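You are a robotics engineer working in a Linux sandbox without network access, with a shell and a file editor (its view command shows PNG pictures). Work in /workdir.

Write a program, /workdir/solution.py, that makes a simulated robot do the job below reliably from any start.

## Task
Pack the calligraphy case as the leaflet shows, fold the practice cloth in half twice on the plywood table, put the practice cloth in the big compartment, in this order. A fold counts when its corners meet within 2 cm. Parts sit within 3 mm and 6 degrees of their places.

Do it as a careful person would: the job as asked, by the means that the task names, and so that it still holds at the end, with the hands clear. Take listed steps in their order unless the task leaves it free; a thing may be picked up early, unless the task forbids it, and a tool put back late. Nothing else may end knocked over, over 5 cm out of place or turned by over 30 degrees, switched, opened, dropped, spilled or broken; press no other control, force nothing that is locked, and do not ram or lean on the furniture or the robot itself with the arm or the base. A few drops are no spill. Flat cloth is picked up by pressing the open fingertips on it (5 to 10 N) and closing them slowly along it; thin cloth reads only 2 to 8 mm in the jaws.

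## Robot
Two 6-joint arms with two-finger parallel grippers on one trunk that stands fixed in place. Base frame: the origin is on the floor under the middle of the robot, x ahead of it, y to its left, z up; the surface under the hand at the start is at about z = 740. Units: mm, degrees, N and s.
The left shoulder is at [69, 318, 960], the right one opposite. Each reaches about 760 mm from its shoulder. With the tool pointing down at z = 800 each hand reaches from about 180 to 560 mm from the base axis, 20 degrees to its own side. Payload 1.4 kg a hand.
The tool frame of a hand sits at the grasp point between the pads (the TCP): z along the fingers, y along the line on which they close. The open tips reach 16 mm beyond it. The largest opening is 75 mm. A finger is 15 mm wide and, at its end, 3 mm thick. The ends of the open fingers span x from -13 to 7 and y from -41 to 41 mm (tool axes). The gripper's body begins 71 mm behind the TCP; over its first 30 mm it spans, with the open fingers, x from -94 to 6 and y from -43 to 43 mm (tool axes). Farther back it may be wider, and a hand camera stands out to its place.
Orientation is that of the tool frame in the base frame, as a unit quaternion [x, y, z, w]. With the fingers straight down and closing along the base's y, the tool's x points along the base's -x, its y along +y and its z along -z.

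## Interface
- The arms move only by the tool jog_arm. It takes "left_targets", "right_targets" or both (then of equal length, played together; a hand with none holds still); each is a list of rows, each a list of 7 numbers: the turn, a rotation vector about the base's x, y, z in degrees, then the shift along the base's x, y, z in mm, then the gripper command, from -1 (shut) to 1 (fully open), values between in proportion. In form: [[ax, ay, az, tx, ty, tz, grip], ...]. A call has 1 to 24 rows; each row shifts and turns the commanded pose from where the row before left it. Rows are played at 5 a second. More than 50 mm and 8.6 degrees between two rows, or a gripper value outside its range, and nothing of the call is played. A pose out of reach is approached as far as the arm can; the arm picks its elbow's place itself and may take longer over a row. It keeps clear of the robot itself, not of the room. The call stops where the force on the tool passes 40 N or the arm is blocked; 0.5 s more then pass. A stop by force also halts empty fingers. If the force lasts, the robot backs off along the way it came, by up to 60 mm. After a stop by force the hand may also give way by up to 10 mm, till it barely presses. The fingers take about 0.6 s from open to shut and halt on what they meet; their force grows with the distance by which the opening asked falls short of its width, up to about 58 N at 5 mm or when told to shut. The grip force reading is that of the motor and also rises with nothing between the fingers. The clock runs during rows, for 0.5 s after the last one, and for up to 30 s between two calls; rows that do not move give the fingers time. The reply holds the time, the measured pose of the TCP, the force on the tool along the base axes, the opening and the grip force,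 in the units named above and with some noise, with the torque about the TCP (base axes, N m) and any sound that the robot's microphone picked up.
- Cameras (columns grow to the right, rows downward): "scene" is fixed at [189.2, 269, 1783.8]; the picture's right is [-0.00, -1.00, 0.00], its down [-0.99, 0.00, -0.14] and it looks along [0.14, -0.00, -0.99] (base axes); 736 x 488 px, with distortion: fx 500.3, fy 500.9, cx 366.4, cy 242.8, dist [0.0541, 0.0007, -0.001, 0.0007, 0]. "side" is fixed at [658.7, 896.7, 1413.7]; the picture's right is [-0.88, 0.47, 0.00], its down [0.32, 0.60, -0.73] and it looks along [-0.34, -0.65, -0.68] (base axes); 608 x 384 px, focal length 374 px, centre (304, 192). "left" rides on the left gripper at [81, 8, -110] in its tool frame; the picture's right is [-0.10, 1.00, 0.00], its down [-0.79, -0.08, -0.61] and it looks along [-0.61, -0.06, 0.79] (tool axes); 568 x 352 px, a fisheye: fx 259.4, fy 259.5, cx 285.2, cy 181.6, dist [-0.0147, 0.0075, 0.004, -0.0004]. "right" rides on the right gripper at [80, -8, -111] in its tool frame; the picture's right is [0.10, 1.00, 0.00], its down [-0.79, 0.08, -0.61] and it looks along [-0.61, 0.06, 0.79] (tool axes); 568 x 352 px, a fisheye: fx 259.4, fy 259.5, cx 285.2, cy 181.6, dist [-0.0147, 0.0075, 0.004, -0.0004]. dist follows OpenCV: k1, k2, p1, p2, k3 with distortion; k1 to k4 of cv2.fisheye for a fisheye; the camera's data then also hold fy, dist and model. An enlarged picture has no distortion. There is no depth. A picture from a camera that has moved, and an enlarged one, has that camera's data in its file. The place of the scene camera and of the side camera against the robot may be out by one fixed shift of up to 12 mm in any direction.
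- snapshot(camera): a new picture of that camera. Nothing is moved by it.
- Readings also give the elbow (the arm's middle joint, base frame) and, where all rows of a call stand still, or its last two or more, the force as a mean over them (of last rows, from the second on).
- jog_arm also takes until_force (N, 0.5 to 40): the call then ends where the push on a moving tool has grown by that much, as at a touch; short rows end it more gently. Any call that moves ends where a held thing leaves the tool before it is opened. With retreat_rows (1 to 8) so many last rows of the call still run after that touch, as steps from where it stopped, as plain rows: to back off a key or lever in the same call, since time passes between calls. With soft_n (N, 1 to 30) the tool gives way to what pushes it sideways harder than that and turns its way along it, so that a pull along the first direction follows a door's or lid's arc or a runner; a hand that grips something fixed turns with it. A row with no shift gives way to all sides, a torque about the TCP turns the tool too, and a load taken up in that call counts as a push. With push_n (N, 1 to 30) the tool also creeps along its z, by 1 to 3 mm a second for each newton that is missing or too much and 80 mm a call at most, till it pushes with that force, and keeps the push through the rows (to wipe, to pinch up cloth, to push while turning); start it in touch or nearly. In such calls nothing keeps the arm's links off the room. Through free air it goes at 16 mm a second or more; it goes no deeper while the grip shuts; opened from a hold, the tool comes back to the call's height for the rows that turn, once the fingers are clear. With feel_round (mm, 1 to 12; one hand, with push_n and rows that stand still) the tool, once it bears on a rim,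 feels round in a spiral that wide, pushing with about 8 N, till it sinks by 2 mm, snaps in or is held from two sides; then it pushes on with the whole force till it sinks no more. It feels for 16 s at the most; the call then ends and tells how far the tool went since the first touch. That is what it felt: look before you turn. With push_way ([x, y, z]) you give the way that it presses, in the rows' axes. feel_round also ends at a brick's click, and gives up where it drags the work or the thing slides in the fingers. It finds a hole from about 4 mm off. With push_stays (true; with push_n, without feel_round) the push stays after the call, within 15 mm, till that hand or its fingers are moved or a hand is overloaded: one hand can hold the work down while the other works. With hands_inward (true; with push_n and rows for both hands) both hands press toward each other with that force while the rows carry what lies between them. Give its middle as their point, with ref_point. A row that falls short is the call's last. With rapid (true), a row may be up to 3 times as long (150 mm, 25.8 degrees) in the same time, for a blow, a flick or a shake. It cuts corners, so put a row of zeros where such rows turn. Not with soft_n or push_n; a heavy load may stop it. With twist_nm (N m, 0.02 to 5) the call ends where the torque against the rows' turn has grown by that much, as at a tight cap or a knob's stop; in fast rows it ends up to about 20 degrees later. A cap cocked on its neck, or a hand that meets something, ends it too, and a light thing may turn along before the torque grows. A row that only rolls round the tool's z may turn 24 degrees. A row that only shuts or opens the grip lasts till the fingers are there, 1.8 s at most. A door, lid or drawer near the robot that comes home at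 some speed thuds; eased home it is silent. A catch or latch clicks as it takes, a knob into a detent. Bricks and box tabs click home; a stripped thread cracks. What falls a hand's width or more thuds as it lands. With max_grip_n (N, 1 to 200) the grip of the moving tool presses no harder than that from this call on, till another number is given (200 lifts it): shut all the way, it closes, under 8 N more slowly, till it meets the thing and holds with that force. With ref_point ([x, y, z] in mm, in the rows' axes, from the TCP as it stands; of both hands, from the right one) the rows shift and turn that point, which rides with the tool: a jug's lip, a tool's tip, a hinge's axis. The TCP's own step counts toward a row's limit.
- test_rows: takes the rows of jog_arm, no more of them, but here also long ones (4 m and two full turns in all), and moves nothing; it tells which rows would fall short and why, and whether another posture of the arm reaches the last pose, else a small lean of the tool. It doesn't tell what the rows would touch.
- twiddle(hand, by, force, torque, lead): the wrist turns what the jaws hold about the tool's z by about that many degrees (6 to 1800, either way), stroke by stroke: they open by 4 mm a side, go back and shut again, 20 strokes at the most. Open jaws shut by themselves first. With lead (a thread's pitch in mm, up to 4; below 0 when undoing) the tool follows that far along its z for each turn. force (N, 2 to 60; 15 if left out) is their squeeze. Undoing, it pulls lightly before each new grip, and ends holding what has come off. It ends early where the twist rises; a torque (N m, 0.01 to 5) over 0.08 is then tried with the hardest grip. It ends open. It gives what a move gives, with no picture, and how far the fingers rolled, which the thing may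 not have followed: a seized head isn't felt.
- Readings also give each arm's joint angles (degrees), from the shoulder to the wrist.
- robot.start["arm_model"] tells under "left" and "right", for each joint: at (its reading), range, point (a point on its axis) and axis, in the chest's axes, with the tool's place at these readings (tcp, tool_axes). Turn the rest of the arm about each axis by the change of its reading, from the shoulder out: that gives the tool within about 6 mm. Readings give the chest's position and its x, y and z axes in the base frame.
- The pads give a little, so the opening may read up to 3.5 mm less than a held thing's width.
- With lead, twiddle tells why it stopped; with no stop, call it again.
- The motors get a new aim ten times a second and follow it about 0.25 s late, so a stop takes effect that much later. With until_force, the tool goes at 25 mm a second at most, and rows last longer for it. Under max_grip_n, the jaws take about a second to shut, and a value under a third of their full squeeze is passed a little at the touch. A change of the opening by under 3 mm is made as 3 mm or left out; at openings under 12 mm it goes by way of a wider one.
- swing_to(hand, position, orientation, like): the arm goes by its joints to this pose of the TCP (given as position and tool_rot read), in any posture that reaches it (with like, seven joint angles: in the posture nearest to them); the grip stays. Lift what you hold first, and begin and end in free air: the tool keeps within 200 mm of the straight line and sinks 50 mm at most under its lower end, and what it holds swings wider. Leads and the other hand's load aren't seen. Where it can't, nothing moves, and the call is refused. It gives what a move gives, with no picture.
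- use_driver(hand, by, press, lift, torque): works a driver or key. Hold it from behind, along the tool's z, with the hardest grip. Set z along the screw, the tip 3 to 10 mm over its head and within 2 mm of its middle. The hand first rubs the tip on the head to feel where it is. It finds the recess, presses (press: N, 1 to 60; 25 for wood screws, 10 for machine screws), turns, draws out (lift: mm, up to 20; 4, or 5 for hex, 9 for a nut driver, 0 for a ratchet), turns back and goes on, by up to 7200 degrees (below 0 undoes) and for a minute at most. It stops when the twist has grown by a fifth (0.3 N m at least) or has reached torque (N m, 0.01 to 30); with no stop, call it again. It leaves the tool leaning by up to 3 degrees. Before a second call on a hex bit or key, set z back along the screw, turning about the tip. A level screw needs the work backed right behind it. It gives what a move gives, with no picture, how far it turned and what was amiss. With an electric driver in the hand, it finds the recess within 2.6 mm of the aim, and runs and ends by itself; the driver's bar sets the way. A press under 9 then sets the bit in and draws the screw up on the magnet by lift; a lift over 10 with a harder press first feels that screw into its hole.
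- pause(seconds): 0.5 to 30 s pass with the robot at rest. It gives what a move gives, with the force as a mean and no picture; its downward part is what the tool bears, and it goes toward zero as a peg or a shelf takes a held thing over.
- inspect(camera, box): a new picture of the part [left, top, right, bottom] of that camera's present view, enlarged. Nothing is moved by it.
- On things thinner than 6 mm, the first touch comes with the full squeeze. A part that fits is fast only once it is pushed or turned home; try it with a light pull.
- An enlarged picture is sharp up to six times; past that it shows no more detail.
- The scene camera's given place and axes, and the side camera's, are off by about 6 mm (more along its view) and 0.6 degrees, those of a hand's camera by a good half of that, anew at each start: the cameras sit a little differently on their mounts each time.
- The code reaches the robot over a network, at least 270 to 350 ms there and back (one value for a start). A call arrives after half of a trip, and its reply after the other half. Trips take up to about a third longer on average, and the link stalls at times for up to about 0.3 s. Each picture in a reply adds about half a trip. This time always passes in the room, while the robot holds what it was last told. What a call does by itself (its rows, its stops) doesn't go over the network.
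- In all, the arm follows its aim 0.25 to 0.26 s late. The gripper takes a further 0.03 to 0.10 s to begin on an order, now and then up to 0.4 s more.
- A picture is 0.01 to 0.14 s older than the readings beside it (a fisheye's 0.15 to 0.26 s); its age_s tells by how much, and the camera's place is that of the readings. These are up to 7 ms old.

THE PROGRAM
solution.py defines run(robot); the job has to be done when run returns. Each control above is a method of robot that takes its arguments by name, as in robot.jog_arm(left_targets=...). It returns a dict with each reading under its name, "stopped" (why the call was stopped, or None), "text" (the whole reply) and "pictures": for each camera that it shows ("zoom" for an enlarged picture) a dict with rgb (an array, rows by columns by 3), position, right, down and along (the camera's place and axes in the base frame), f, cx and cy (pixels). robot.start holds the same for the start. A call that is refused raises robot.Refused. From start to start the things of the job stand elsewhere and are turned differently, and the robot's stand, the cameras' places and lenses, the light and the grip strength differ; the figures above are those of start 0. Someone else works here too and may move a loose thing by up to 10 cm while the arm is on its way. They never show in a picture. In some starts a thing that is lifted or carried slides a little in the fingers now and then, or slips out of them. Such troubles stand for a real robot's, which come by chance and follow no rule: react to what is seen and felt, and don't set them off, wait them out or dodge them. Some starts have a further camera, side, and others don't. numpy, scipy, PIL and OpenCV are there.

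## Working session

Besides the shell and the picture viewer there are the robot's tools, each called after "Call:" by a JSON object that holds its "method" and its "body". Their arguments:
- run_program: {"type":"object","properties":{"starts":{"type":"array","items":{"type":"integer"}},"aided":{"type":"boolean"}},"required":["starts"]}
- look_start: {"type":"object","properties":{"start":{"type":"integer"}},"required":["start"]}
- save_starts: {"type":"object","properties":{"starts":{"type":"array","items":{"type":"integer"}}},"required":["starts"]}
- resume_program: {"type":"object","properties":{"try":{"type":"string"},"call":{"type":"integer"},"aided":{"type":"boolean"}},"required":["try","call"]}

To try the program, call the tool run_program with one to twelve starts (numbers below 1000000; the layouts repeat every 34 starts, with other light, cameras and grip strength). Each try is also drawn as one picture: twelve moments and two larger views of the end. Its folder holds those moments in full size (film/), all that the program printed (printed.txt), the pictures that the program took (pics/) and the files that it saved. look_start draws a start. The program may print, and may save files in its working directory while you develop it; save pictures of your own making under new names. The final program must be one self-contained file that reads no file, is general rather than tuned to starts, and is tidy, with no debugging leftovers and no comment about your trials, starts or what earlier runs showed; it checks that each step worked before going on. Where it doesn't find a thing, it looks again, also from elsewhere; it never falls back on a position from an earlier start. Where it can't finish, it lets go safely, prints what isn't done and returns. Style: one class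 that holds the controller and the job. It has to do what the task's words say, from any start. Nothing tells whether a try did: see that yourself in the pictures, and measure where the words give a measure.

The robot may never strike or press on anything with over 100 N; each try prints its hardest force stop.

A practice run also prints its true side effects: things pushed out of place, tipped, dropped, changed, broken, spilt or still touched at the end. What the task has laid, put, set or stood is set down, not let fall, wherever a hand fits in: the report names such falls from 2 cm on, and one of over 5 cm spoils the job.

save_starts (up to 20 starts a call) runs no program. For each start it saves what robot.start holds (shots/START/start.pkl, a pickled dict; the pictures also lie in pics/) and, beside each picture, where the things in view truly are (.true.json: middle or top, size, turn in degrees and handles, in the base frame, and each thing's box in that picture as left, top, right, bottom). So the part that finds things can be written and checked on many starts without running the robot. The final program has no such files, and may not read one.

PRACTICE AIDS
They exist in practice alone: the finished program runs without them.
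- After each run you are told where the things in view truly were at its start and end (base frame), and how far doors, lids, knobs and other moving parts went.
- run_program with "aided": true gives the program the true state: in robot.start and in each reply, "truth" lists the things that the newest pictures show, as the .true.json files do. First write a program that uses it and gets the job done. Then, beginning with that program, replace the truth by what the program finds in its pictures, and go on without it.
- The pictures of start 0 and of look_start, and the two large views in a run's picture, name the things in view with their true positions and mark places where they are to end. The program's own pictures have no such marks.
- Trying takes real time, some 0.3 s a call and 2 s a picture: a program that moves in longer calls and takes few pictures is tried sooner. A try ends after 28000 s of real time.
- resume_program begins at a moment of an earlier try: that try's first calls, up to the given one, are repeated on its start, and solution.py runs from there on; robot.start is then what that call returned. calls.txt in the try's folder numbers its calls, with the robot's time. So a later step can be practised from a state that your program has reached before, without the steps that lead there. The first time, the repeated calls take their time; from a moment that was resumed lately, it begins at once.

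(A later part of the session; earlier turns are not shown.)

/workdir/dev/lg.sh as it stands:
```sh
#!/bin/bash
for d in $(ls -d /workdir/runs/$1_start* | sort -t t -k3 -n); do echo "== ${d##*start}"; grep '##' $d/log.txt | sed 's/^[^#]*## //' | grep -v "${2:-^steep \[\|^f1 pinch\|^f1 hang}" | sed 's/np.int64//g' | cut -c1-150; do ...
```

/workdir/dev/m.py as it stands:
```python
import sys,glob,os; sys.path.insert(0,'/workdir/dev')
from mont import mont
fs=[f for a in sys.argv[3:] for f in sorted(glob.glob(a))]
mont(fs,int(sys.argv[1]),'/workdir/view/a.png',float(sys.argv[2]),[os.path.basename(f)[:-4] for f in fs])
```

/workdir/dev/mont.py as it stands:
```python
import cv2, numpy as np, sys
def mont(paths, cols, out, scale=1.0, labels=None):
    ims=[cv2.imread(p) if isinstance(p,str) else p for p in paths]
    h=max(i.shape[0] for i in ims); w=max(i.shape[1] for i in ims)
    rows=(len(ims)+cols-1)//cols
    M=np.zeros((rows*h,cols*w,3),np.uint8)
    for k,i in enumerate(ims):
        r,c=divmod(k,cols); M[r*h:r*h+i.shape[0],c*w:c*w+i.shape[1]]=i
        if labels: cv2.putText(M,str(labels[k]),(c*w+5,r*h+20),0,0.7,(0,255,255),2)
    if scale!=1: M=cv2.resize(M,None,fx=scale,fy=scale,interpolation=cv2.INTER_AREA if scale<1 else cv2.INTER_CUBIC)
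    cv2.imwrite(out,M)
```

Call:
{"method": "run_program", "body": {"starts": [2,40,75,111,146,186,233,243], "aided": true}}

```text
start 2: the program ran to its end; ended at 346 s after 166 calls; force stops 0; side effects: none; picture: runs/038_start2/film.png
truly, at the start (base frame, mm): beige writing brush middle [413.0, 528.0, 764.0], turned -90.0 degrees; brass paperweight middle [342.0, 627.0, 749.0], turned 76.0 degrees; brown writing brush middle [413.0, 488.0, 764.0], turned -90.0 degrees; brass paperweight middle [545.0, 603.0, 756.0], turned 53.0 degrees; ink stone middle [312.0, 361.0, 760.0], turned -161.0 degrees; black ink bottle middle [486.0, 443.0, 782.0], turned -90.0 degrees; stone seal middle [486.0, 380.0, 777.0], turned -90.0 degrees; seal paste pot middle [546.0, 391.0, 760.0], turned -90.0 degrees; ink stone cover middle [408.0, 405.0, 757.0], turned -90.0 degrees; paste pot cover middle [548.0, 467.0, 763.0], turned -90.0 degrees; practice cloth middle [414.0, 169.0, 741.0], its own corners [[240.0, 314.0, 741.0], [237.0, 40.0, 741.0], [580.0, 32.0, 741.0], [583.0, 305.0, 741.0]], 100% lying open; plywood table top [598.0, 155.0, 740.0], turned 90.0 degrees; big compartment top [398.0, -95.0, 744.0], turned -90.0 degrees; calligraphy case middle [398.0, -190.0, 753.0], turned -90.0 degrees; calligraphy parts board middle [413.0, 475.0, 750.0], turned -90.0 degrees
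truly, at the end (base frame, mm): beige writing brush middle [413.0, 528.0, 764.0], turned -90.0 degrees; brass paperweight middle [342.0, 627.0, 749.0], turned 76.0 degrees; brown writing brush middle [413.0, 488.0, 764.0], turned -90.0 degrees; brass paperweight middle [545.0, 603.0, 756.0], turned 53.0 degrees; ink stone middle [312.0, 361.0, 760.0], turned -161.0 degrees; black ink bottle middle [486.0, 443.0, 782.0], turned -90.0 degrees; stone seal middle [486.0, 380.0, 777.0], turned -90.0 degrees; seal paste pot middle [546.0, 391.0, 760.0], turned -90.0 degrees; ink stone cover middle [408.0, 405.0, 757.0], turned -90.0 degrees; paste pot cover middle [548.0, 467.0, 763.0], turned -90.0 degrees; practice cloth middle [414.0, -98.0, 750.0], its own corners [[452.0, -5.0, 773.0], [479.0, -25.0, 745.0], [502.0, -36.0, 745.0], [467.0, -9.0, 745.0]], 29% lying open; plywood table top [598.0, 155.0, 740.0], turned 90.0 degrees; big compartment top [398.0, -95.0, 744.0], turned -90.0 degrees; letter rail middle [371.0, -602.0, 759.0], turned -90.0 degrees; blue letter tile middle [438.0, -539.0, 780.0], turned -90.0 degrees; calligraphy parts board middle [413.0, 475.0, 750.0], turned -90.0 degrees

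start 40: the program ran to its end; ended at 350 s after 163 calls; force stops 0; side effects: none; picture: runs/038_start40/film.png
truly, at the start (base frame, mm): beige writing brush middle [363.0, 528.0, 764.0], turned -90.0 degrees; brass paperweight middle [224.0, 601.0, 757.0], turned -43.0 degrees; brown writing brush middle [363.0, 488.0, 764.0], turned -90.0 degrees; brass paperweight middle [423.0, 573.0, 758.0], turned -90.0 degrees; ink stone middle [253.0, 356.0, 760.0], turned -143.0 degrees; black ink bottle middle [436.0, 443.0, 782.0], turned -90.0 degrees; stone seal middle [514.0, 538.0, 777.0], turned -41.0 degrees; seal paste pot middle [546.0, 477.0, 756.0], turned -45.0 degrees; ink stone cover middle [356.0, 345.0, 756.0], turned -14.0 degrees; paste pot cover middle [209.0, 494.0, 763.0], turned 67.0 degrees; practice cloth middle [364.0, 169.0, 741.0], its own corners [[190.0, 314.0, 741.0], [187.0, 40.0, 741.0], [530.0, 32.0, 741.0], [533.0, 305.0, 741.0]], 100% lying open; plywood table top [548.0, 155.0, 740.0], turned 90.0 degrees; big compartment top [348.0, -95.0, 744.0], turned -90.0 degrees; calligraphy parts board middle [363.0, 475.0, 750.0], turned -90.0 degrees; calligraphy case middle [348.0, -190.0, 753.0], turned -90.0 degrees; calligraphy leaflet middle [674.0, 90.0, 873.0], turned -83.0 degrees
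truly, at the end (base frame, mm): beige writing brush middle [363.0, 528.0, 764.0], turned -90.0 degrees; brass paperweight middle [224.0, 601.0, 757.0], turned -43.0 degrees; brown writing brush middle [363.0, 488.0, 764.0], turned -90.0 degrees; brass paperweight middle [423.0, 573.0, 758.0], turned -90.0 degrees; ink stone middle [253.0, 356.0, 760.0], turned -143.0 degrees; black ink bottle middle [436.0, 443.0, 782.0], turned -90.0 degrees; stone seal middle [514.0, 538.0, 777.0], turned -41.0 degrees; seal paste pot middle [546.0, 477.0, 756.0], turned -45.0 degrees; ink stone cover middle [358.0, 358.0, 757.0], turned -19.0 degrees; paste pot cover middle [209.0, 494.0, 763.0], turned 67.0 degrees; practice cloth middle [375.0, -95.0, 752.0], its own corners [[443.0, -34.0, 753.0], [424.0, -8.0, 745.0], [446.0, -39.0, 750.0], [442.0, -27.0, 754.0]], 26% lying open; plywood table top [548.0, 155.0, 740.0], turned 90.0 degrees; big compartment top [348.0, -95.0, 744.0], turned -90.0 degrees; blue letter tile middle [388.0, -539.0, 780.0], turned -90.0 degrees; letter rail middle [321.0, -602.0, 759.0], turned -90.0 degrees; orange letter tile middle [388.0, -581.0, 780.0], turned -90.0 degrees

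start 75: the program ran to its end; ended at 346 s after 163 calls; force stops 0; side effects: none; picture: runs/038_start75/film.png
truly, at the start (base frame, mm): beige writing brush middle [363.0, 628.0, 764.0], turned -90.0 degrees; brass paperweight middle [305.0, 709.0, 755.0], turned -52.0 degrees; brown writing brush middle [363.0, 588.0, 764.0], turned -90.0 degrees; brass paperweight middle [456.0, 691.0, 758.0], turned 75.0 degrees; ink stone middle [218.0, 499.0, 760.0], turned -15.0 degrees; black ink bottle middle [436.0, 543.0, 782.0], turned -90.0 degrees; stone seal middle [288.0, 439.0, 768.0], turned -169.0 degrees; seal paste pot middle [496.0, 491.0, 760.0], turned -90.0 degrees; ink stone cover middle [358.0, 505.0, 757.0], turned -90.0 degrees; paste pot cover middle [498.0, 567.0, 763.0], turned -90.0 degrees; practice cloth middle [365.0, 269.0, 741.0], its own corners [[190.0, 412.0, 741.0], [190.0, 139.0, 741.0], [531.0, 132.0, 744.0], [533.0, 405.0, 741.0]], 100% lying open; plywood table top [548.0, 255.0, 740.0], turned 90.0 degrees; big compartment top [348.0, 5.0, 744.0], turned -90.0 degrees; calligraphy case middle [348.0, -90.0, 753.0], turned -90.0 degrees; calligraphy parts board middle [363.0, 575.0, 750.0], turned -90.0 degrees; calligraphy leaflet middle [622.0, 135.0, 873.0], turned -100.0 degrees
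truly, at the end (base frame, mm): beige writing brush middle [362.0, 631.0, 764.0], turned -91.0 degrees; brass paperweight middle [306.0, 713.0, 755.0], turned -54.0 degrees; brown writing brush middle [362.0, 591.0, 764.0], turned -91.0 degrees; brass paperweight middle [456.0, 693.0, 758.0], turned 75.0 degrees; ink stone middle [216.0, 504.0, 760.0], turned -16.0 degrees; black ink bottle middle [434.0, 545.0, 782.0], turned -91.0 degrees; stone seal middle [282.0, 430.0, 750.0], turned -165.0 degrees; seal paste pot middle [494.0, 493.0, 760.0], turned -91.0 degrees; ink stone cover middle [356.0, 508.0, 757.0], turned -91.0 degrees; paste pot cover middle [497.0, 569.0, 763.0], turned -91.0 degrees; practice cloth middle [366.0, -5.0, 751.0], its own corners [[432.0, 74.0, 750.0], [431.0, 67.0, 745.0], [435.0, 66.0, 746.0], [439.0, 72.0, 748.0]], 27% lying open; plywood table top [548.0, 255.0, 740.0], turned 90.0 degrees; big compartment top [348.0, 5.0, 744.0], turned -90.0 degrees; letter rail middle [321.0, -502.0, 759.0], turned -90.0 degrees; red letter tile middle [388.0, -523.0, 780.0], turned -90.0 degrees; orange letter tile middle [388.0, -481.0, 780.0], turned -90.0 degrees

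start 111: the program ran to its end; ended at 331 s after 164 calls; force stops 0; side effects: none; picture: runs/038_start111/film.png
truly, at the start (base frame, mm): beige writing brush middle [363.0, 428.0, 764.0], turned -90.0 degrees; brass paperweight middle [225.0, 402.0, 758.0], turned -7.0 degrees; brown writing brush middle [363.0, 388.0, 764.0], turned -90.0 degrees; brass paperweight middle [457.0, 497.0, 758.0], turned -165.0 degrees; ink stone middle [220.0, 279.0, 760.0], turned 148.0 degrees; black ink bottle middle [436.0, 343.0, 782.0], turned -90.0 degrees; stone seal middle [519.0, 240.0, 768.0], turned -171.0 degrees; seal paste pot middle [539.0, 435.0, 757.0], turned -144.0 degrees; ink stone cover middle [358.0, 305.0, 757.0], turned -90.0 degrees; paste pot cover middle [339.0, 525.0, 754.0], turned 172.0 degrees; practice cloth middle [364.0, 69.0, 741.0], its own corners [[190.0, 214.0, 741.0], [187.0, -60.0, 741.0], [530.0, -68.0, 741.0], [533.0, 205.0, 741.0]], 100% lying open; plywood table top [548.0, 55.0, 740.0], turned 90.0 degrees; big compartment top [348.0, -195.0, 744.0], turned -90.0 degrees; calligraphy parts board middle [363.0, 375.0, 750.0], turned -90.0 degrees; calligraphy case middle [348.0, -290.0, 753.0], turned -90.0 degrees; calligraphy leaflet middle [658.0, 52.0, 873.0], turned -88.0 degrees
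truly, at the end (base frame, mm): beige writing brush middle [363.0, 428.0, 764.0], turned -90.0 degrees; brass paperweight middle [225.0, 402.0, 758.0], turned -7.0 degrees; brown writing brush middle [363.0, 388.0, 764.0], turned -90.0 degrees; brass paperweight middle [457.0, 497.0, 758.0], turned -165.0 degrees; ink stone middle [220.0, 279.0, 760.0], turned 148.0 degrees; black ink bottle middle [436.0, 343.0, 782.0], turned -90.0 degrees; stone seal middle [519.0, 240.0, 768.0], turned -171.0 degrees; seal paste pot middle [539.0, 435.0, 757.0], turned -144.0 degrees; ink stone cover middle [358.0, 305.0, 757.0], turned -90.0 degrees; paste pot cover middle [339.0, 525.0, 754.0], turned 172.0 degrees; practice cloth middle [385.0, -218.0, 760.0], its own corners [[427.0, -108.0, 745.0], [421.0, -128.0, 745.0], [415.0, -190.0, 745.0], [464.0, -205.0, 754.0]], 29% lying open; plywood table top [548.0, 55.0, 740.0], turned 90.0 degrees; big compartment top [348.0, -195.0, 744.0], turned -90.0 degrees; blue letter tile middle [388.0, -639.0, 780.0], turned -90.0 degrees; orange letter tile middle [388.0, -681.0, 780.0], turned -90.0 degrees; letter rail middle [321.0, -702.0, 759.0], turned -90.0 degrees

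start 146: the program ran to its end; ended at 330 s after 151 calls; force stops 0; side effects: none; picture: runs/038_start146/film.png
truly, at the start (base frame, mm): beige writing brush middle [463.0, 528.0, 764.0], turned -90.0 degrees; brass paperweight middle [320.0, 609.0, 756.0], turned 8.0 degrees; brown writing brush middle [463.0, 488.0, 764.0], turned -90.0 degrees; brass paperweight middle [534.0, 600.0, 757.0], turned 150.0 degrees; ink stone middle [349.0, 336.0, 757.0], turned 113.0 degrees; black ink bottle middle [536.0, 443.0, 782.0], turned -90.0 degrees; stone seal middle [605.0, 569.0, 777.0], turned 85.0 degrees; seal paste pot middle [611.0, 379.0, 760.0], turned 104.0 degrees; ink stone cover middle [458.0, 405.0, 757.0], turned -90.0 degrees; paste pot cover middle [598.0, 467.0, 763.0], turned -90.0 degrees; practice cloth middle [464.0, 170.0, 741.0], its own corners [[290.0, 314.0, 741.0], [287.0, 41.0, 741.0], [630.0, 32.0, 741.0], [633.0, 305.0, 741.0]], 100% lying open; plywood table top [648.0, 155.0, 740.0], turned 90.0 degrees; big compartment top [448.0, -95.0, 744.0], turned -90.0 degrees; calligraphy parts board middle [463.0, 475.0, 750.0], turned -90.0 degrees; calligraphy case middle [448.0, -190.0, 753.0], turned -90.0 degrees
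truly, at the end (base frame, mm): beige writing brush middle [463.0, 528.0, 764.0], turned -90.0 degrees; brass paperweight middle [320.0, 610.0, 756.0], turned 8.0 degrees; brown writing brush middle [463.0, 488.0, 764.0], turned -90.0 degrees; brass paperweight middle [534.0, 600.0, 757.0], turned 150.0 degrees; ink stone middle [349.0, 336.0, 757.0], turned 113.0 degrees; black ink bottle middle [536.0, 443.0, 782.0], turned -90.0 degrees; stone seal middle [605.0, 569.0, 777.0], turned 85.0 degrees; seal paste pot middle [611.0, 379.0, 760.0], turned 104.0 degrees; ink stone cover middle [458.0, 405.0, 757.0], turned -90.0 degrees; paste pot cover middle [598.0, 467.0, 763.0], turned -90.0 degrees; practice cloth middle [469.0, -99.0, 751.0], its own corners [[511.0, -18.0, 751.0], [527.0, -18.0, 745.0], [550.0, -19.0, 745.0], [505.0, -8.0, 753.0]], 29% lying open; plywood table top [648.0, 155.0, 740.0], turned 90.0 degrees; big compartment top [448.0, -95.0, 744.0], turned -90.0 degrees; letter rail middle [421.0, -602.0, 759.0], turned -90.0 degrees; blue letter tile middle [488.0, -539.0, 780.0], turned -90.0 degrees; orange letter tile middle [488.0, -581.0, 780.0], turned -90.0 degrees

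start 186: the program ran to its end; ended at 347 s after 168 calls; force stops 0; side effects: none; picture: runs/038_start186/film.png
truly, at the start (base frame, mm): beige writing brush middle [513.0, 528.0, 764.0], turned -90.0 degrees; brass paperweight middle [356.0, 496.0, 758.0], turned -40.0 degrees; brown writing brush middle [513.0, 488.0, 764.0], turned -90.0 degrees; brass paperweight middle [408.0, 620.0, 749.0], turned -112.0 degrees; ink stone middle [376.0, 390.0, 760.0], turned 126.0 degrees; black ink bottle middle [586.0, 443.0, 782.0], turned -90.0 degrees; stone seal middle [543.0, 298.0, 751.0], turned -91.0 degrees; seal paste pot middle [693.0, 542.0, 756.0], turned 167.0 degrees; ink stone cover middle [508.0, 405.0, 757.0], turned -90.0 degrees; paste pot cover middle [648.0, 467.0, 763.0], turned -90.0 degrees; practice cloth middle [514.0, 169.0, 741.0], its own corners [[340.0, 314.0, 741.0], [337.0, 40.0, 741.0], [680.0, 32.0, 741.0], [683.0, 305.0, 741.0]], 100% lying open; plywood table top [698.0, 155.0, 740.0], turned 90.0 degrees; big compartment top [498.0, -95.0, 744.0], turned -90.0 degrees; calligraphy parts board middle [513.0, 475.0, 750.0], turned -90.0 degrees; calligraphy case middle [498.0, -190.0, 753.0], turned -90.0 degrees
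truly, at the end (base frame, mm): beige writing brush middle [513.0, 528.0, 764.0], turned -90.0 degrees; brass paperweight middle [356.0, 496.0, 758.0], turned -40.0 degrees; brown writing brush middle [513.0, 488.0, 764.0], turned -90.0 degrees; brass paperweight middle [408.0, 620.0, 749.0], turned -112.0 degrees; ink stone middle [376.0, 390.0, 760.0], turned 126.0 degrees; black ink bottle middle [586.0, 443.0, 782.0], turned -90.0 degrees; stone seal middle [570.0, 297.0, 750.0], turned -174.0 degrees; seal paste pot middle [693.0, 542.0, 756.0], turned 167.0 degrees; ink stone cover middle [508.0, 405.0, 757.0], turned -90.0 degrees; paste pot cover middle [648.0, 467.0, 763.0], turned -90.0 degrees; practice cloth middle [521.0, -99.0, 752.0], its own corners [[592.0, -53.0, 749.0], [565.0, -24.0, 770.0], [601.0, -25.0, 765.0], [597.0, -59.0, 749.0]], 28% lying open; plywood table top [698.0, 155.0, 740.0], turned 90.0 degrees; big compartment top [506.0, -110.0, 744.0], turned -92.0 degrees; letter rail middle [471.0, -602.0, 759.0], turned -90.0 degrees; blue letter tile middle [538.0, -539.0, 780.0], turned -90.0 degrees; calligraphy parts board middle [513.0, 475.0, 750.0], turned -90.0 degrees

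start 233: the program ran to its end; ended at 191 s after 95 calls; force stops 0; side effects: cal cloth is still touched; picture: runs/038_start233/film.png
truly, at the start (base frame, mm): beige writing brush middle [413.0, 628.0, 764.0], turned -90.0 degrees; brass paperweight middle [364.0, 713.0, 755.0], turned -128.0 degrees; brown writing brush middle [413.0, 588.0, 764.0], turned -90.0 degrees; brass paperweight middle [462.0, 715.0, 755.0], turned 145.0 degrees; ink stone middle [267.0, 437.0, 758.0], turned 136.0 degrees; black ink bottle middle [486.0, 543.0, 782.0], turned -90.0 degrees; stone seal middle [464.0, 438.0, 768.0], turned 179.0 degrees; seal paste pot middle [537.0, 439.0, 756.0], turned -174.0 degrees; ink stone cover middle [408.0, 505.0, 757.0], turned -90.0 degrees; paste pot cover middle [252.0, 596.0, 763.0], turned -164.0 degrees; practice cloth middle [414.0, 269.0, 741.0], its own corners [[240.0, 414.0, 741.0], [237.0, 140.0, 741.0], [580.0, 132.0, 741.0], [583.0, 405.0, 741.0]], 100% lying open; plywood table top [598.0, 255.0, 740.0], turned 90.0 degrees; big compartment top [398.0, 5.0, 744.0], turned -90.0 degrees; calligraphy case middle [398.0, -90.0, 753.0], turned -90.0 degrees; calligraphy parts board middle [413.0, 575.0, 750.0], turned -90.0 degrees
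truly, at the end (base frame, mm): beige writing brush middle [413.0, 628.0, 764.0], turned -90.0 degrees; brass paperweight middle [364.0, 713.0, 755.0], turned -128.0 degrees; brown writing brush middle [413.0, 588.0, 764.0], turned -90.0 degrees; brass paperweight middle [462.0, 716.0, 755.0], turned 145.0 degrees; ink stone middle [267.0, 437.0, 758.0], turned 136.0 degrees; black ink bottle middle [486.0, 543.0, 782.0], turned -90.0 degrees; stone seal middle [464.0, 438.0, 768.0], turned 179.0 degrees; seal paste pot middle [537.0, 439.0, 756.0], turned -174.0 degrees; ink stone cover middle [408.0, 505.0, 757.0], turned -90.0 degrees; paste pot cover middle [252.0, 596.0, 763.0], turned -164.0 degrees; practice cloth middle [383.0, 247.0, 744.0], its own corners [[484.0, 391.0, 741.0], [235.0, 278.0, 741.0], [226.0, 225.0, 741.0], [456.0, 373.0, 741.0]], 55% lying open; plywood table top [598.0, 255.0, 740.0], turned 90.0 degrees; big compartment top [398.0, 5.0, 744.0], turned -90.0 degrees; calligraphy parts board middle [413.0, 575.0, 750.0], turned -90.0 degrees; calligraphy case middle [398.0, -90.0, 753.0], turned -90.0 degrees; calligraphy leaflet middle [726.0, 282.0, 873.0], turned -80.0 degrees
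FAILED RuntimeError("a pose is out of the right arm's reach")

start 243: the program ran to its end; ended at 262 s after 141 calls; force stops 0; side effects: none; picture: runs/038_start243/film.png
truly, at the start (base frame, mm): beige writing brush middle [463.0, 578.0, 764.0], turned -90.0 degrees; brass paperweight middle [356.0, 490.0, 758.0], turned -99.0 degrees; brown writing brush middle [463.0, 538.0, 764.0], turned -90.0 degrees; brass paperweight middle [406.0, 665.0, 749.0], turned 97.0 degrees; ink stone middle [352.0, 390.0, 758.0], turned 119.0 degrees; black ink bottle middle [536.0, 493.0, 782.0], turned -90.0 degrees; stone seal middle [505.0, 387.0, 768.0], turned -3.0 degrees; seal paste pot middle [620.0, 636.0, 760.0], turned -7.0 degrees; ink stone cover middle [458.0, 455.0, 757.0], turned -90.0 degrees; paste pot cover middle [598.0, 517.0, 763.0], turned -90.0 degrees; practice cloth middle [464.0, 219.0, 741.0], its own corners [[290.0, 364.0, 741.0], [287.0, 90.0, 741.0], [630.0, 82.0, 741.0], [633.0, 355.0, 741.0]], 100% lying open; plywood table top [648.0, 205.0, 740.0], turned 90.0 degrees; big compartment top [448.0, -45.0, 744.0], turned -90.0 degrees; calligraphy case middle [448.0, -140.0, 753.0], turned -90.0 degrees; calligraphy parts board middle [463.0, 525.0, 750.0], turned -90.0 degrees
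truly, at the end (base frame, mm): beige writing brush middle [463.0, 578.0, 764.0], turned -90.0 degrees; brass paperweight middle [356.0, 490.0, 758.0], turned -99.0 degrees; brown writing brush middle [463.0, 538.0, 764.0], turned -90.0 degrees; brass paperweight middle [406.0, 665.0, 749.0], turned 97.0 degrees; ink stone middle [352.0, 390.0, 758.0], turned 119.0 degrees; black ink bottle middle [536.0, 493.0, 782.0], turned -90.0 degrees; stone seal middle [505.0, 387.0, 768.0], turned -3.0 degrees; seal paste pot middle [620.0, 636.0, 760.0], turned -7.0 degrees; ink stone cover middle [458.0, 455.0, 757.0], turned -90.0 degrees; paste pot cover middle [598.0, 517.0, 763.0], turned -90.0 degrees; practice cloth middle [496.0, 122.0, 758.0], its own corners [[573.0, 131.0, 743.0], [449.0, 140.0, 742.0], [492.0, 49.0, 741.0], [581.0, 150.0, 742.0]], 20% lying open; plywood table top [648.0, 205.0, 740.0], turned 90.0 degrees; big compartment top [448.0, -45.0, 744.0], turned -90.0 degrees; letter rail middle [421.0, -552.0, 759.0], turned -90.0 degrees; orange letter tile middle [488.0, -531.0, 780.0], turned -90.0 degrees; blue letter tile middle [488.0, -489.0, 780.0], turned -90.0 degrees
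FAILED RuntimeError('the arms cannot both reach the cloth')
```

```bash
cd /workdir; dev/lg.sh 038; python dev/m.py 4 0.55 'runs/038_start*/x*f1done.png'
```

```text
== 2
c70 end[405,93]/-66 sp[1,1] [15,0,10,0][0,-15,20,-40][0,-5,20,-30]
f1 aim x-9.5(0.56) x1.5(0.34) x2.0(0.55) x-2.0(0.30)
  row x-1.0g24(0.29) x0.5g23(0.19) [4.0, 4.8]
  hang [148,147,156,153] laid [[-1,-9],[3,-9]] free [[-2,-9],[4,-9]] size [177,283]
90 c57 end[395,140]/-15 sp[-1,1] [25,0,25,0][25,46,25,46][25,46,25,46]
f2 aim x-5.0(0.15) e-17.0/-1.7 x-4.0(0.18) e0.5/34.8 x0.0(0.07) e-14.0/1.8 x8.5(0.12) e-7.5/27.3 x0.0(0.08) e-15.5/0.3 x-6.0(0.15) e-6.5/29.8 x0.0(0.0
  row x0.0g24(0.16) x1.0g16(0.18) [4.0, 2.0]
  hang [94,114,127,99] [20.0, 20.0] laid [[4,4],[27,-22],[3,-12]] spread 34
  free [[4,5],[25,-21],[2,-11]] spread 34 size [147,185]
stow [2.8, 3.2] [[-15,4],[35,-27],[12,-16]] spread 65 size [224,185] at [-11,99]
== 40
c74 end[405,93]/-66 sp[1,1] [5,0,10,0][-5,-10,15,-40][-5,-5,20,-20]
f1 aim x-4.5(0.58) x-2.5(0.43) x0.0(0.58) x-1.0(0.43)
  row x-1.0g23(0.29) x1.0g22(0.26) [2.2, 2.2]
  hang [154,147,161,154] laid [[37,-6],[30,-3]] free [[37,-7],[30,-3]] size [169,281]
90 c54 end[375,141]/-15 sp[-1,1] [25,0,25,0][25,46,25,46][25,46,25,41]
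f2 aim x-1.5(0.05) e6.0/9.8 x-3.0(0.21) e7.0/35.8 x5.5(0.22) e-12.0/-10.2 x1.0(0.19) e-12.0/35.8 x-2.5(0.09) e2.0/9.3 x5.5(0.23) e-3.5/35.8 x0.5(0.33)
  row x-2.5g19(0.32) x-5.5g19(0.12) [7.5, 3.1]
  hang [112,107,123,112] [20.4, 19.5] laid [[6,-10],[1,-28],[-16,7]] spread 39
  free [[3,-8],[2,-27],[-16,6]] spread 39 size [148,168]
stow [3.1, 1.3] [[1,-7],[4,-12],[-18,19]] spread 38 size [152,176] at [29,99]
== 75
c136 end[397,195]/-66 sp[1,1] [5,0,20,0][0,-10,5,-55][-10,0,25,-30]
f1 aim x-6.0(0.51) x9.0(0.40) x0.5(0.50) x-2.0(0.40)
  row x-1.5g24(0.27) x-1.0g23(0.21) [2.2, 4.9]
  hang [146,141,155,153] laid [[4,-2],[-1,-2]] free [[4,-2],[-2,-1]] size [179,278]
40 c81 end[342,243]/0 sp[1,1] [25,0,35,0][20,46,30,46][15,36,35,41]
f2 aim x8.0(0.05) e0.0/14.8 x-3.5(0.19) e6.5/21.8 x-12.0(0.13) e-30.0/-25.7 x1.0(0.16) e-15.0/31.8 x4.5(0.16) e-7.5/8.3 x1.0(0.22) e-5.5/35.8 x-0.5(0.
  row x1.5g17(0.29) x-0.5g16(0.32) [3.0, 1.6]
  hang [110,121,121,114] [20.5, 20.5] laid [[-2,-3],[-7,-14],[-11,-15]] spread 19
  free [[-2,-3],[-7,-14],[-11,-15]] spread 19 size [143,183]
stow [3.2, 2.7] [[-7,2],[-4,-6],[-8,-5]] spread 10 size [143,175] at [19,82]
== 111
c92 end[401,-9]/-66 sp[1,1] [5,0,10,0][-5,-5,10,-40][-10,5,20,-20]
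f1 aim x-9.0(0.57) x1.5(0.39) x1.5(0.56) x0.5(0.38)
  row x-1.5g23(0.29) x1.5g23(0.21) [2.4, 2.4]
  hang [152,146,159,154] laid [[3,-3],[-2,-4]] free [[3,-3],[-2,-4]] size [177,282]
40 c50 end[346,38]/0 sp[-1,1] [25,0,25,0][25,46,25,46][25,46,25,46]
f2 aim x1.0(0.14) e-17.0/-0.7 x3.5(0.18) e2.0/35.8 x-0.5(0.14) e-16.0/-1.2 x-2.0(0.20) e-10.5/24.3 x-2.0(0.11) e-9.5/4.8 x2.5(0.17) e-4.0/30.8 x0.5(0.
  row x0.0g17(0.28) x0.0g16(0.28) [3.4, 2.0]
  hang [112,119,123,120] [20.4, 20.1] laid [[-3,-1],[-33,-1],[-34,-4]] spread 34
  free [[-4,3],[-34,-1],[-36,-3]] spread 36 size [145,176]
stow [2.0, 1.7] [[-37,97],[-49,15],[-43,77]] spread 104 size [228,207] at [5,85]
== 146
c86 end[451,92]/-66 sp[1,1] [10,0,15,0][-10,-15,30,-35][-15,-5,35,-25]
f1 aim x-5.5(0.72) x-1.0(0.46) x0.0(0.68) x1.0(0.42)
  row x-1.0g23(0.37) x2.0g23(0.26) [2.2, 1.9]
  hang [142,151,160,150] laid [[-3,-11],[3,-11]] free [[-3,-11],[3,-10]] size [179,286]
90 c53 end[401,140]/-15 sp[-1,1] [25,0,25,0][25,46,25,46][25,46,25,46]
f2 aim x-2.5(0.20) e-17.0/-1.2 x-0.5(0.24) e5.5/35.8 x-1.0(0.15) e-13.5/0.8 x-0.5(0.40) e-11.0/35.8 x0.5(0.08) e-14.0/0.8 x0.0(0.24) e-7.5/27.8
  row x-6.0g28(0.21) x0.0g16(0.36) [2.6, 1.6]
  hang [108,119,124,97] [20.2, 19.8] laid [[17,-17],[23,-22],[9,-16]] spread 32
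  free [[13,-14],[26,-20],[11,-15]] spread 33 size [144,186]
stow [3.5, 2.6] [[6,-10],[45,-11],[22,-10]] spread 47 size [259,327] at [5,26]
== 186
c114 end[495,78]/-74 sp[1,1] [0,0,35,0][-20,-15,30,-35][-35,-10,35,-25]
f1 aim x22.0(0.44) x-1.0(0.31) x-24.0(0.62) x-1.5(0.33) x0.5(0.64) x-1.5(0.27)
  row x-1.5g24(0.32) x2.5g24(0.18) [2.5, 2.2]
  hang [146,155,162,152] laid [[-2,-9],[1,-7]] free [[0,-8],[1,-8]] size [179,286]
90 c62 end[420,144]/0 sp[-1,1] [25,0,30,0][20,46,30,46][25,46,25,46]
f2 aim x-3.0(0.14) e-13.5/0.8 x-6.0(0.17) e-30.0/-6.2 x-0.5(0.11) e-14.5/0.3 x14.0(0.03) e-30.0/18.3 x0.0(0.07) e-12.5/2.3 x-1.0(0.11) e-30.0/-1.7 x-1
  row x-0.5g15(0.29) x12.5g11(0.11) [3.2, 0.0]
  hang [102,107,118,118] [20.2, 20.2] laid [[-10,21],[-13,21],[-28,17]] spread 33
  free [[-10,20],[-10,19],[-25,15]] spread 29 size [141,179]
stow [2.9, 5.4] [[-5,6],[4,34],[-32,35]] spread 52 size [246,187] at [6,81]
== 233
c119 end[411,184]/-66 sp[1,1] [-5,0,30,0][-5,-15,15,-55][-5,-10,30,-25]
f1 aim x-6.0(0.66) x1.5(0.30) x0.0(0.64) x-2.0(0.29)
  row x-0.5g24(0.34) x-10.5g32(0.11) [2.2, 5.1]
  hang [153,145,124,153] laid [[6,-33],[45,-29]] free [[5,-33],[44,-30]] size [177,303]
40 c79 end[426,231]/0 sp[-1,1] [25,0,35,0][15,46,30,46][20,46,25,46]
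== 243
c101 end[426,127]/-74 sp[1,1] [-15,0,30,0][-10,-20,20,-45][-10,-5,25,-25]
f1 aim x-3.5(0.55) x-1.0(0.35) x0.0(0.54) x0.0(0.44)
  row x-1.0g23(0.25) x1.5g22(0.21) [2.3, 2.3]
  hang [159,141,155,150] laid [[16,0],[0,3]] free [[16,1],[0,3]] size [176,278]
40 c49 end[431,192]/0 sp[-1,1] [25,0,25,0][20,46,25,51][20,46,25,46]
f2 aim x0.5(0.09) e-8.0/1.8 x1.5(0.23) e0.0/13.8 x0.0(0.08) e-7.0/2.3 x-4.5(0.21) e-9.5/-0.7 x0.5(0.13) e-9.5/0.8 x5.0(0.23) e-2.5/2.3 x-0.5(0.13) e-7
  row x-5.0g22(0.08) x0.0g18(0.37) [0.0, 1.7]
  hang [139,141,141,140] [20.0, 20.0] laid [[-10,-15],[-90,-96],[-132,-5]] spread 132
  free [[-8,-19],[-90,-100],[-132,-9]] spread 135 size [161,134]
```

View /workdir/view/a.png

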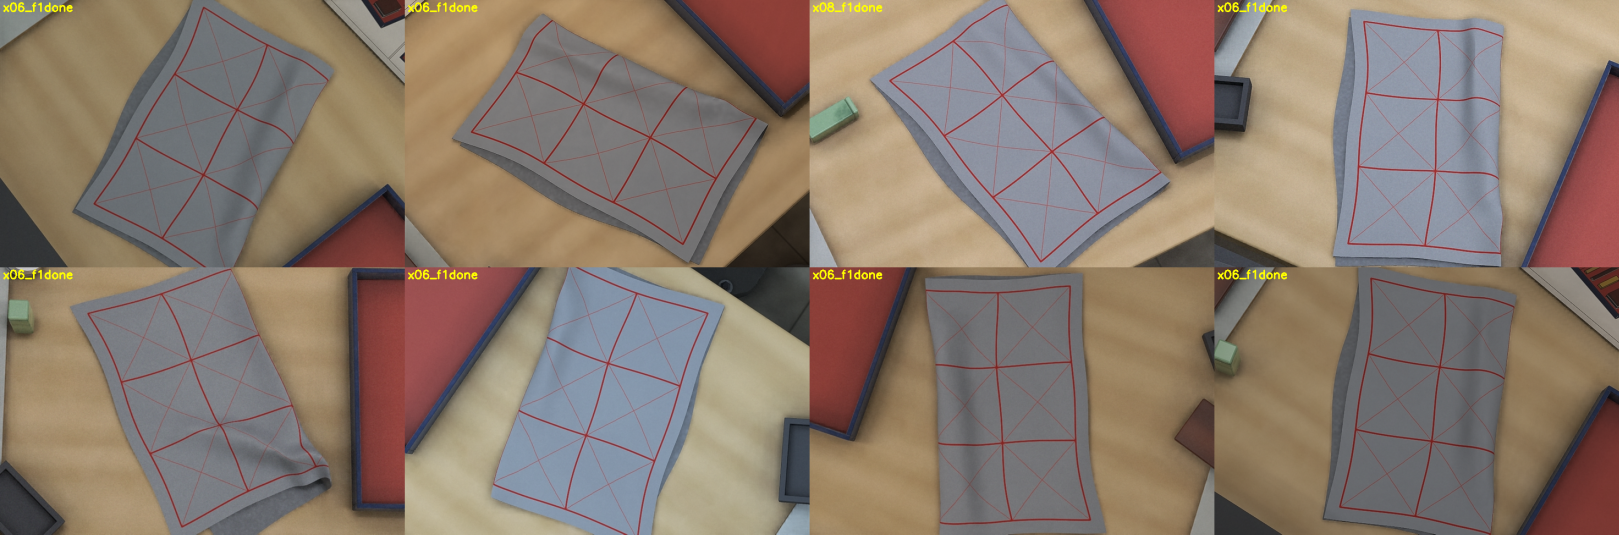

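```bash
cd /workdir; python dev/m.py 4 0.55 'runs/038_start*/x*f2done.png'
```

```text
(no output)
```

View /workdir/view/a.png

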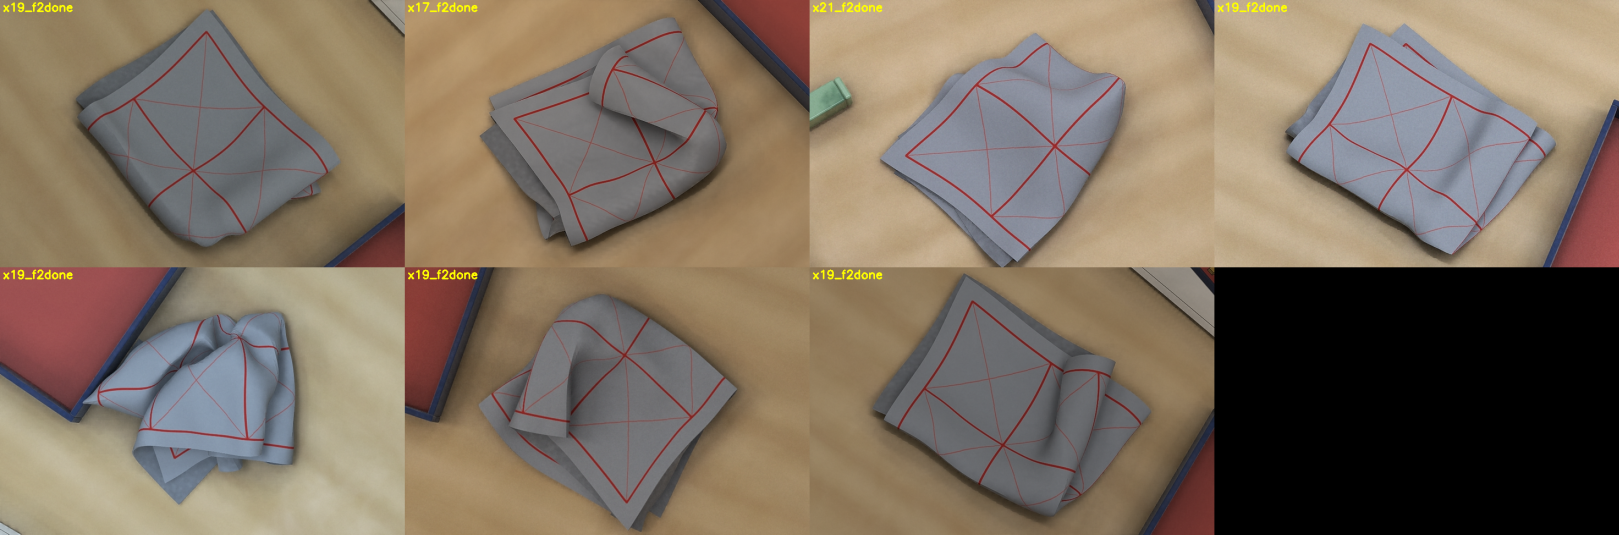

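```bash
cd /workdir; dev/lg.sh 037 '^c[0-9]\|^x\|^after' | cut -c1-110; ls runs/037_start*/pics/000_side.png
```

```text
== 3
std     [10,50] [-5,25] 18,-23|9,-15   17,-24|7,-18   25,-29|22,-21  -2,-19|9,-17   -8,-17|3,-17  
shallow [5,45] [-5,25] 10,-26|17,-21  7,-22|12,-21   -6,-22|16,-22  -9,-22|16,-22  -8,-18|2,-16  
sweep   [10,50] [-5,25] 11,-25|21,-22  -19,-24|7,-24  -24,-24|2,-25  -25,-23|1,-26  -25,-23|1,-25 
high    [5,45] [0,35] 13,-24|4,-23   4,-22|14,-22   -6,-23|15,-23  -7,-23|12,-22  -10,-23|10,-22
flat    [5,45] [-5,30] 9,-24|5,-22    -19,-25|10,-26 -21,-23|5,-25  -21,-24|4,-25  -22,-23|3,-24 
drop    [5,40] [-5,25] 8,-25|9,-23    27,-20|22,-17  18,-20|23,-18  7,-19|23,-17   -11,-20|4,-19 
long    [5,45] [-5,25] 8,-23|4,-21    -8,-22|11,-21  -14,-23|12,-22 -13,-23|10,-22 -11,-20|2,-20 
== 37
shallow [10,45] [0,25] 2,-1|24,0      0,0|26,-2      8,-5|35,-4     8,-6|35,-3     7,-3|1,-1     
sweep   [5,40] [0,25] 9,-1|23,0      7,-4|7,1       9,-6|5,-1      9,-5|3,-2      9,-4|1,-1     
high    [10,45] [5,40] 4,-2|30,-1     3,-2|32,0      5,-3|29,-4     5,-3|29,-2     4,-2|-5,0     
flat    [10,45] [0,30] 9,-3|21,0      3,-6|11,-2     5,-7|7,-4      4,-8|5,-4      6,-7|3,-4     
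drop    [10,40] [0,25] 7,-5|23,-3     16,-4|36,0     37,-5|37,-5    37,-6|33,-4    37,-7|34,-4   
long    [10,50] [0,25] 20,-3|28,-2    36,-6|33,-2    37,-7|30,-4    37,-5|30,0     36,-4|30,0    
std     [10,40] [0,25] 19,-5|26,-2    42,-5|29,0     40,-6|29,-1    39,-5|28,0     41,-5|30,1    
== 71
sweep   [0,50] [-10,25] 5,-3|10,-3     3,-2|8,-2      4,-2|4,-3      5,-3|2,-4      5,-3|0,-2     
high    [5,50] [0,45] 6,-2|8,-4      18,-3|11,-1    24,-1|13,-1    24,1|8,2       25,1|5,3      
flat    [5,50] [-10,25] 8,-4|3,-5      6,-3|13,-3     7,-4|9,-4      8,-4|8,-5      8,-5|3,-3     
drop    [5,45] [-10,25] 4,-4|4,-4      24,-4|23,-7    27,-5|29,-6    28,-3|19,-2    36,0|2,7      
long    [5,50] [-10,20] 9,-4|3,-6      5,-5|14,-5     5,-5|15,-6     5,-6|5,-6      7,-5|1,-3     
std     [0,45] [-10,25] 7,-5|4,-7      18,-7|15,-6    18,-6|16,-6    19,-5|9,-3     21,-1|0,1     
shallow [5,50] [-10,25] 7,-4|2,-6      23,-4|6,-3     23,-2|9,-1     23,-1|8,1      20,1|0,3      
== 105
high    [5,45] [0,35] 3,-3|7,-3      14,-1|4,-3     14,-2|15,-4    14,-3|11,-1    14,-3|10,-3   
flat    [5,45] [-5,30] 4,-2|10,-2     9,-2|6,-2      10,-2|5,-3     10,-3|4,-2     9,-3|2,-2     
drop    [15,55] [-5,25] 5,-5|23,-5     21,-3|21,-3    23,-5|22,-4    24,-4|21,-3    31,-1|20,-1   
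long    [5,45] [-5,25] 9,-3|13,-3     17,-2|21,-2    18,-3|22,-3    19,-2|15,-2    14,0|2,2      
std     [10,50] [-5,25] 12,-4|11,-5    12,-3|13,-4    11,-4|14,-5    12,-4|9,-3     11,-2|3,-1    
shallow [5,45] [-5,25] 15,-4|10,-4    20,-2|19,-3    19,-3|19,-4    19,-3|17,-2    11,0|2,-1     
sweep   [10,50] [-5,25] 8,-2|21,-2     3,-5|7,-5      3,-5|6,-5      3,-5|4,-4      3,-5|2,-4     
== 139
flat    [5,45] [0,35] 4,-4|28,-4     5,-6|20,-7     5,-8|13,-8     6,-7|10,-7     6,-6|5,-4     
drop    [15,55] [0,35] 4,-4|19,-6     17,-3|8,-2     17,-3|6,-2     41,2|22,3      39,2|19,4     
long    [5,45] [-5,25] 1,-6|9,-6      12,-6|21,-4    14,-6|21,-6    17,-5|12,-5    14,-3|2,-3    
std     [10,50] [0,35] 2,-6|5,-7      17,-5|13,-4    18,-5|14,-4    19,-2|7,0      10,-3|3,-2    
shallow [5,45] [-5,25] 0,-7|6,-7      19,-5|16,-3    22,-6|18,-3    22,-3|15,-3    9,-4|2,-3     
sweep   [10,50] [0,35] 0,-5|15,-6     4,-8|7,-7      4,-8|5,-7      5,-8|5,-7      5,-8|2,-6     
high    [5,45] [0,35] 0,-5|6,-7      17,-5|17,-3    19,-6|17,-4    21,-3|14,-3    13,-5|8,-5    
== 173
drop    [10,40] [0,25] 7,-3|17,-2     25,0|20,-3     39,-3|35,-4    40,-5|34,-4    40,-5|33,-1   
long    [10,50] [0,25] 26,-2|26,-2    36,-5|30,0     37,-5|28,-1    37,-5|28,0     38,-4|28,1    
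std     [10,45] [0,25] 24,-3|30,-1    40,-6|30,-1    37,-7|30,-2    36,-6|29,-1    37,-7|29,-1   
shallow [10,45] [0,25] 26,-3|28,-2    48,-4|23,-3    39,-4|28,-3    39,-4|27,0     38,-3|27,0    
sweep   [5,40] [0,25] 27,-4|20,-2    44,-7|33,-1    38,-5|30,-2    38,-5|30,0     38,-5|30,0    
high    [10,45] [5,40] 25,-3|27,-2    42,-4|23,-1    40,-4|25,-1    39,-2|25,0     39,-3|25,0    
flat    [10,45] [0,30] 21,-4|25,-3    42,-3|30,-2    37,-5|28,-2    36,-6|29,-1    37,-6|28,-1   
== 207
long    [10,55] [0,40] 9,-8|9,-4      -3,-15|6,-4    18,-5|17,-5    17,-6|11,-4    22,-2|0,0     
std     [5,45] [0,40] 8,-10|10,-7    17,-19|9,-2    31,-27|8,-6    26,-27|7,-5    29,-26|0,-3   
shallow [5,50] [0,40] 13,-34|7,-2    0,-18|10,-5    28,-25|7,-8    25,-28|6,-6    28,-27|1,-4   
sweep   [0,50] [0,40] 16,-33|8,-5    13,-34|8,-6    23,-29|7,-7    23,-30|6,-7    27,-28|1,-6   
high    [5,50] [0,50] 20,-38|6,-3    -3,-17|11,-8   24,-29|8,-8    24,-28|7,-9    24,-28|4,-8   
flat    [5,55] [0,40] 17,-32|11,-5   37,-31|11,-7   25,-28|8,-8    25,-29|7,-8    24,-28|2,-6   
drop    [5,45] [0,40] 22,-42|6,-1    21,-28|7,-2    34,-30|16,-6   35,-28|10,-4   31,-25|0,-2   
== 241
std     [10,50] [0,35] 4,-4|14,-3     5,-4|9,-7      14,-6|17,-7    16,-3|9,-1     14,2|-1,1     
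shallow [10,50] [0,35] 4,-4|18,-5     18,-8|12,-4    30,-8|4,-8     29,-10|3,-8    -4,-9|1,-8    
sweep   [5,50] [0,35] 13,-6|14,-5    -2,-9|5,-7     -1,-9|3,-6     -1,-9|3,-6     -1,-8|0,-6    
high    [10,50] [-5,35] 12,-7|16,-5    34,-11|9,-6    31,-12|6,-9    30,-12|4,-10   -2,-11|6,-9   
flat    [10,50] [0,35] 11,-6|18,-6    -2,-12|6,-9    -3,-12|6,-8    -3,-12|5,-9    -1,-10|2,-7   
drop    [0,35] [0,35] 10,-7|12,-6    21,-9|15,-7    35,-11|20,-9   35,-11|36,-5   37,-11|34,-3  
long    [5,45] [0,35] 19,-7|20,-6    38,-10|18,-5   34,-9|31,-4    35,-9|32,-3    34,-10|32,-3  
runs/037_start105/pics/000_side.png
runs/037_start139/pics/000_side.png
runs/037_start173/pics/000_side.png
runs/037_start207/pics/000_side.png
runs/037_start241/pics/000_side.png
runs/037_start3/pics/000_side.png
runs/037_start37/pics/000_side.png
runs/037_start71/pics/000_side.png
```

```bash
cd /workdir; for s in 2 146 111 40; do a=$(ls runs/038_start$s/x*f2aim.png | tail -2); r=$(ls runs/038_start$s/x*f2row.png); echo $a $r | awk '{print $1,$3,$2,$4}'; done > /tmp/l; python dev/m.py 4 0.72 $(cat /tmp/l)
```

```text
(no output)
```

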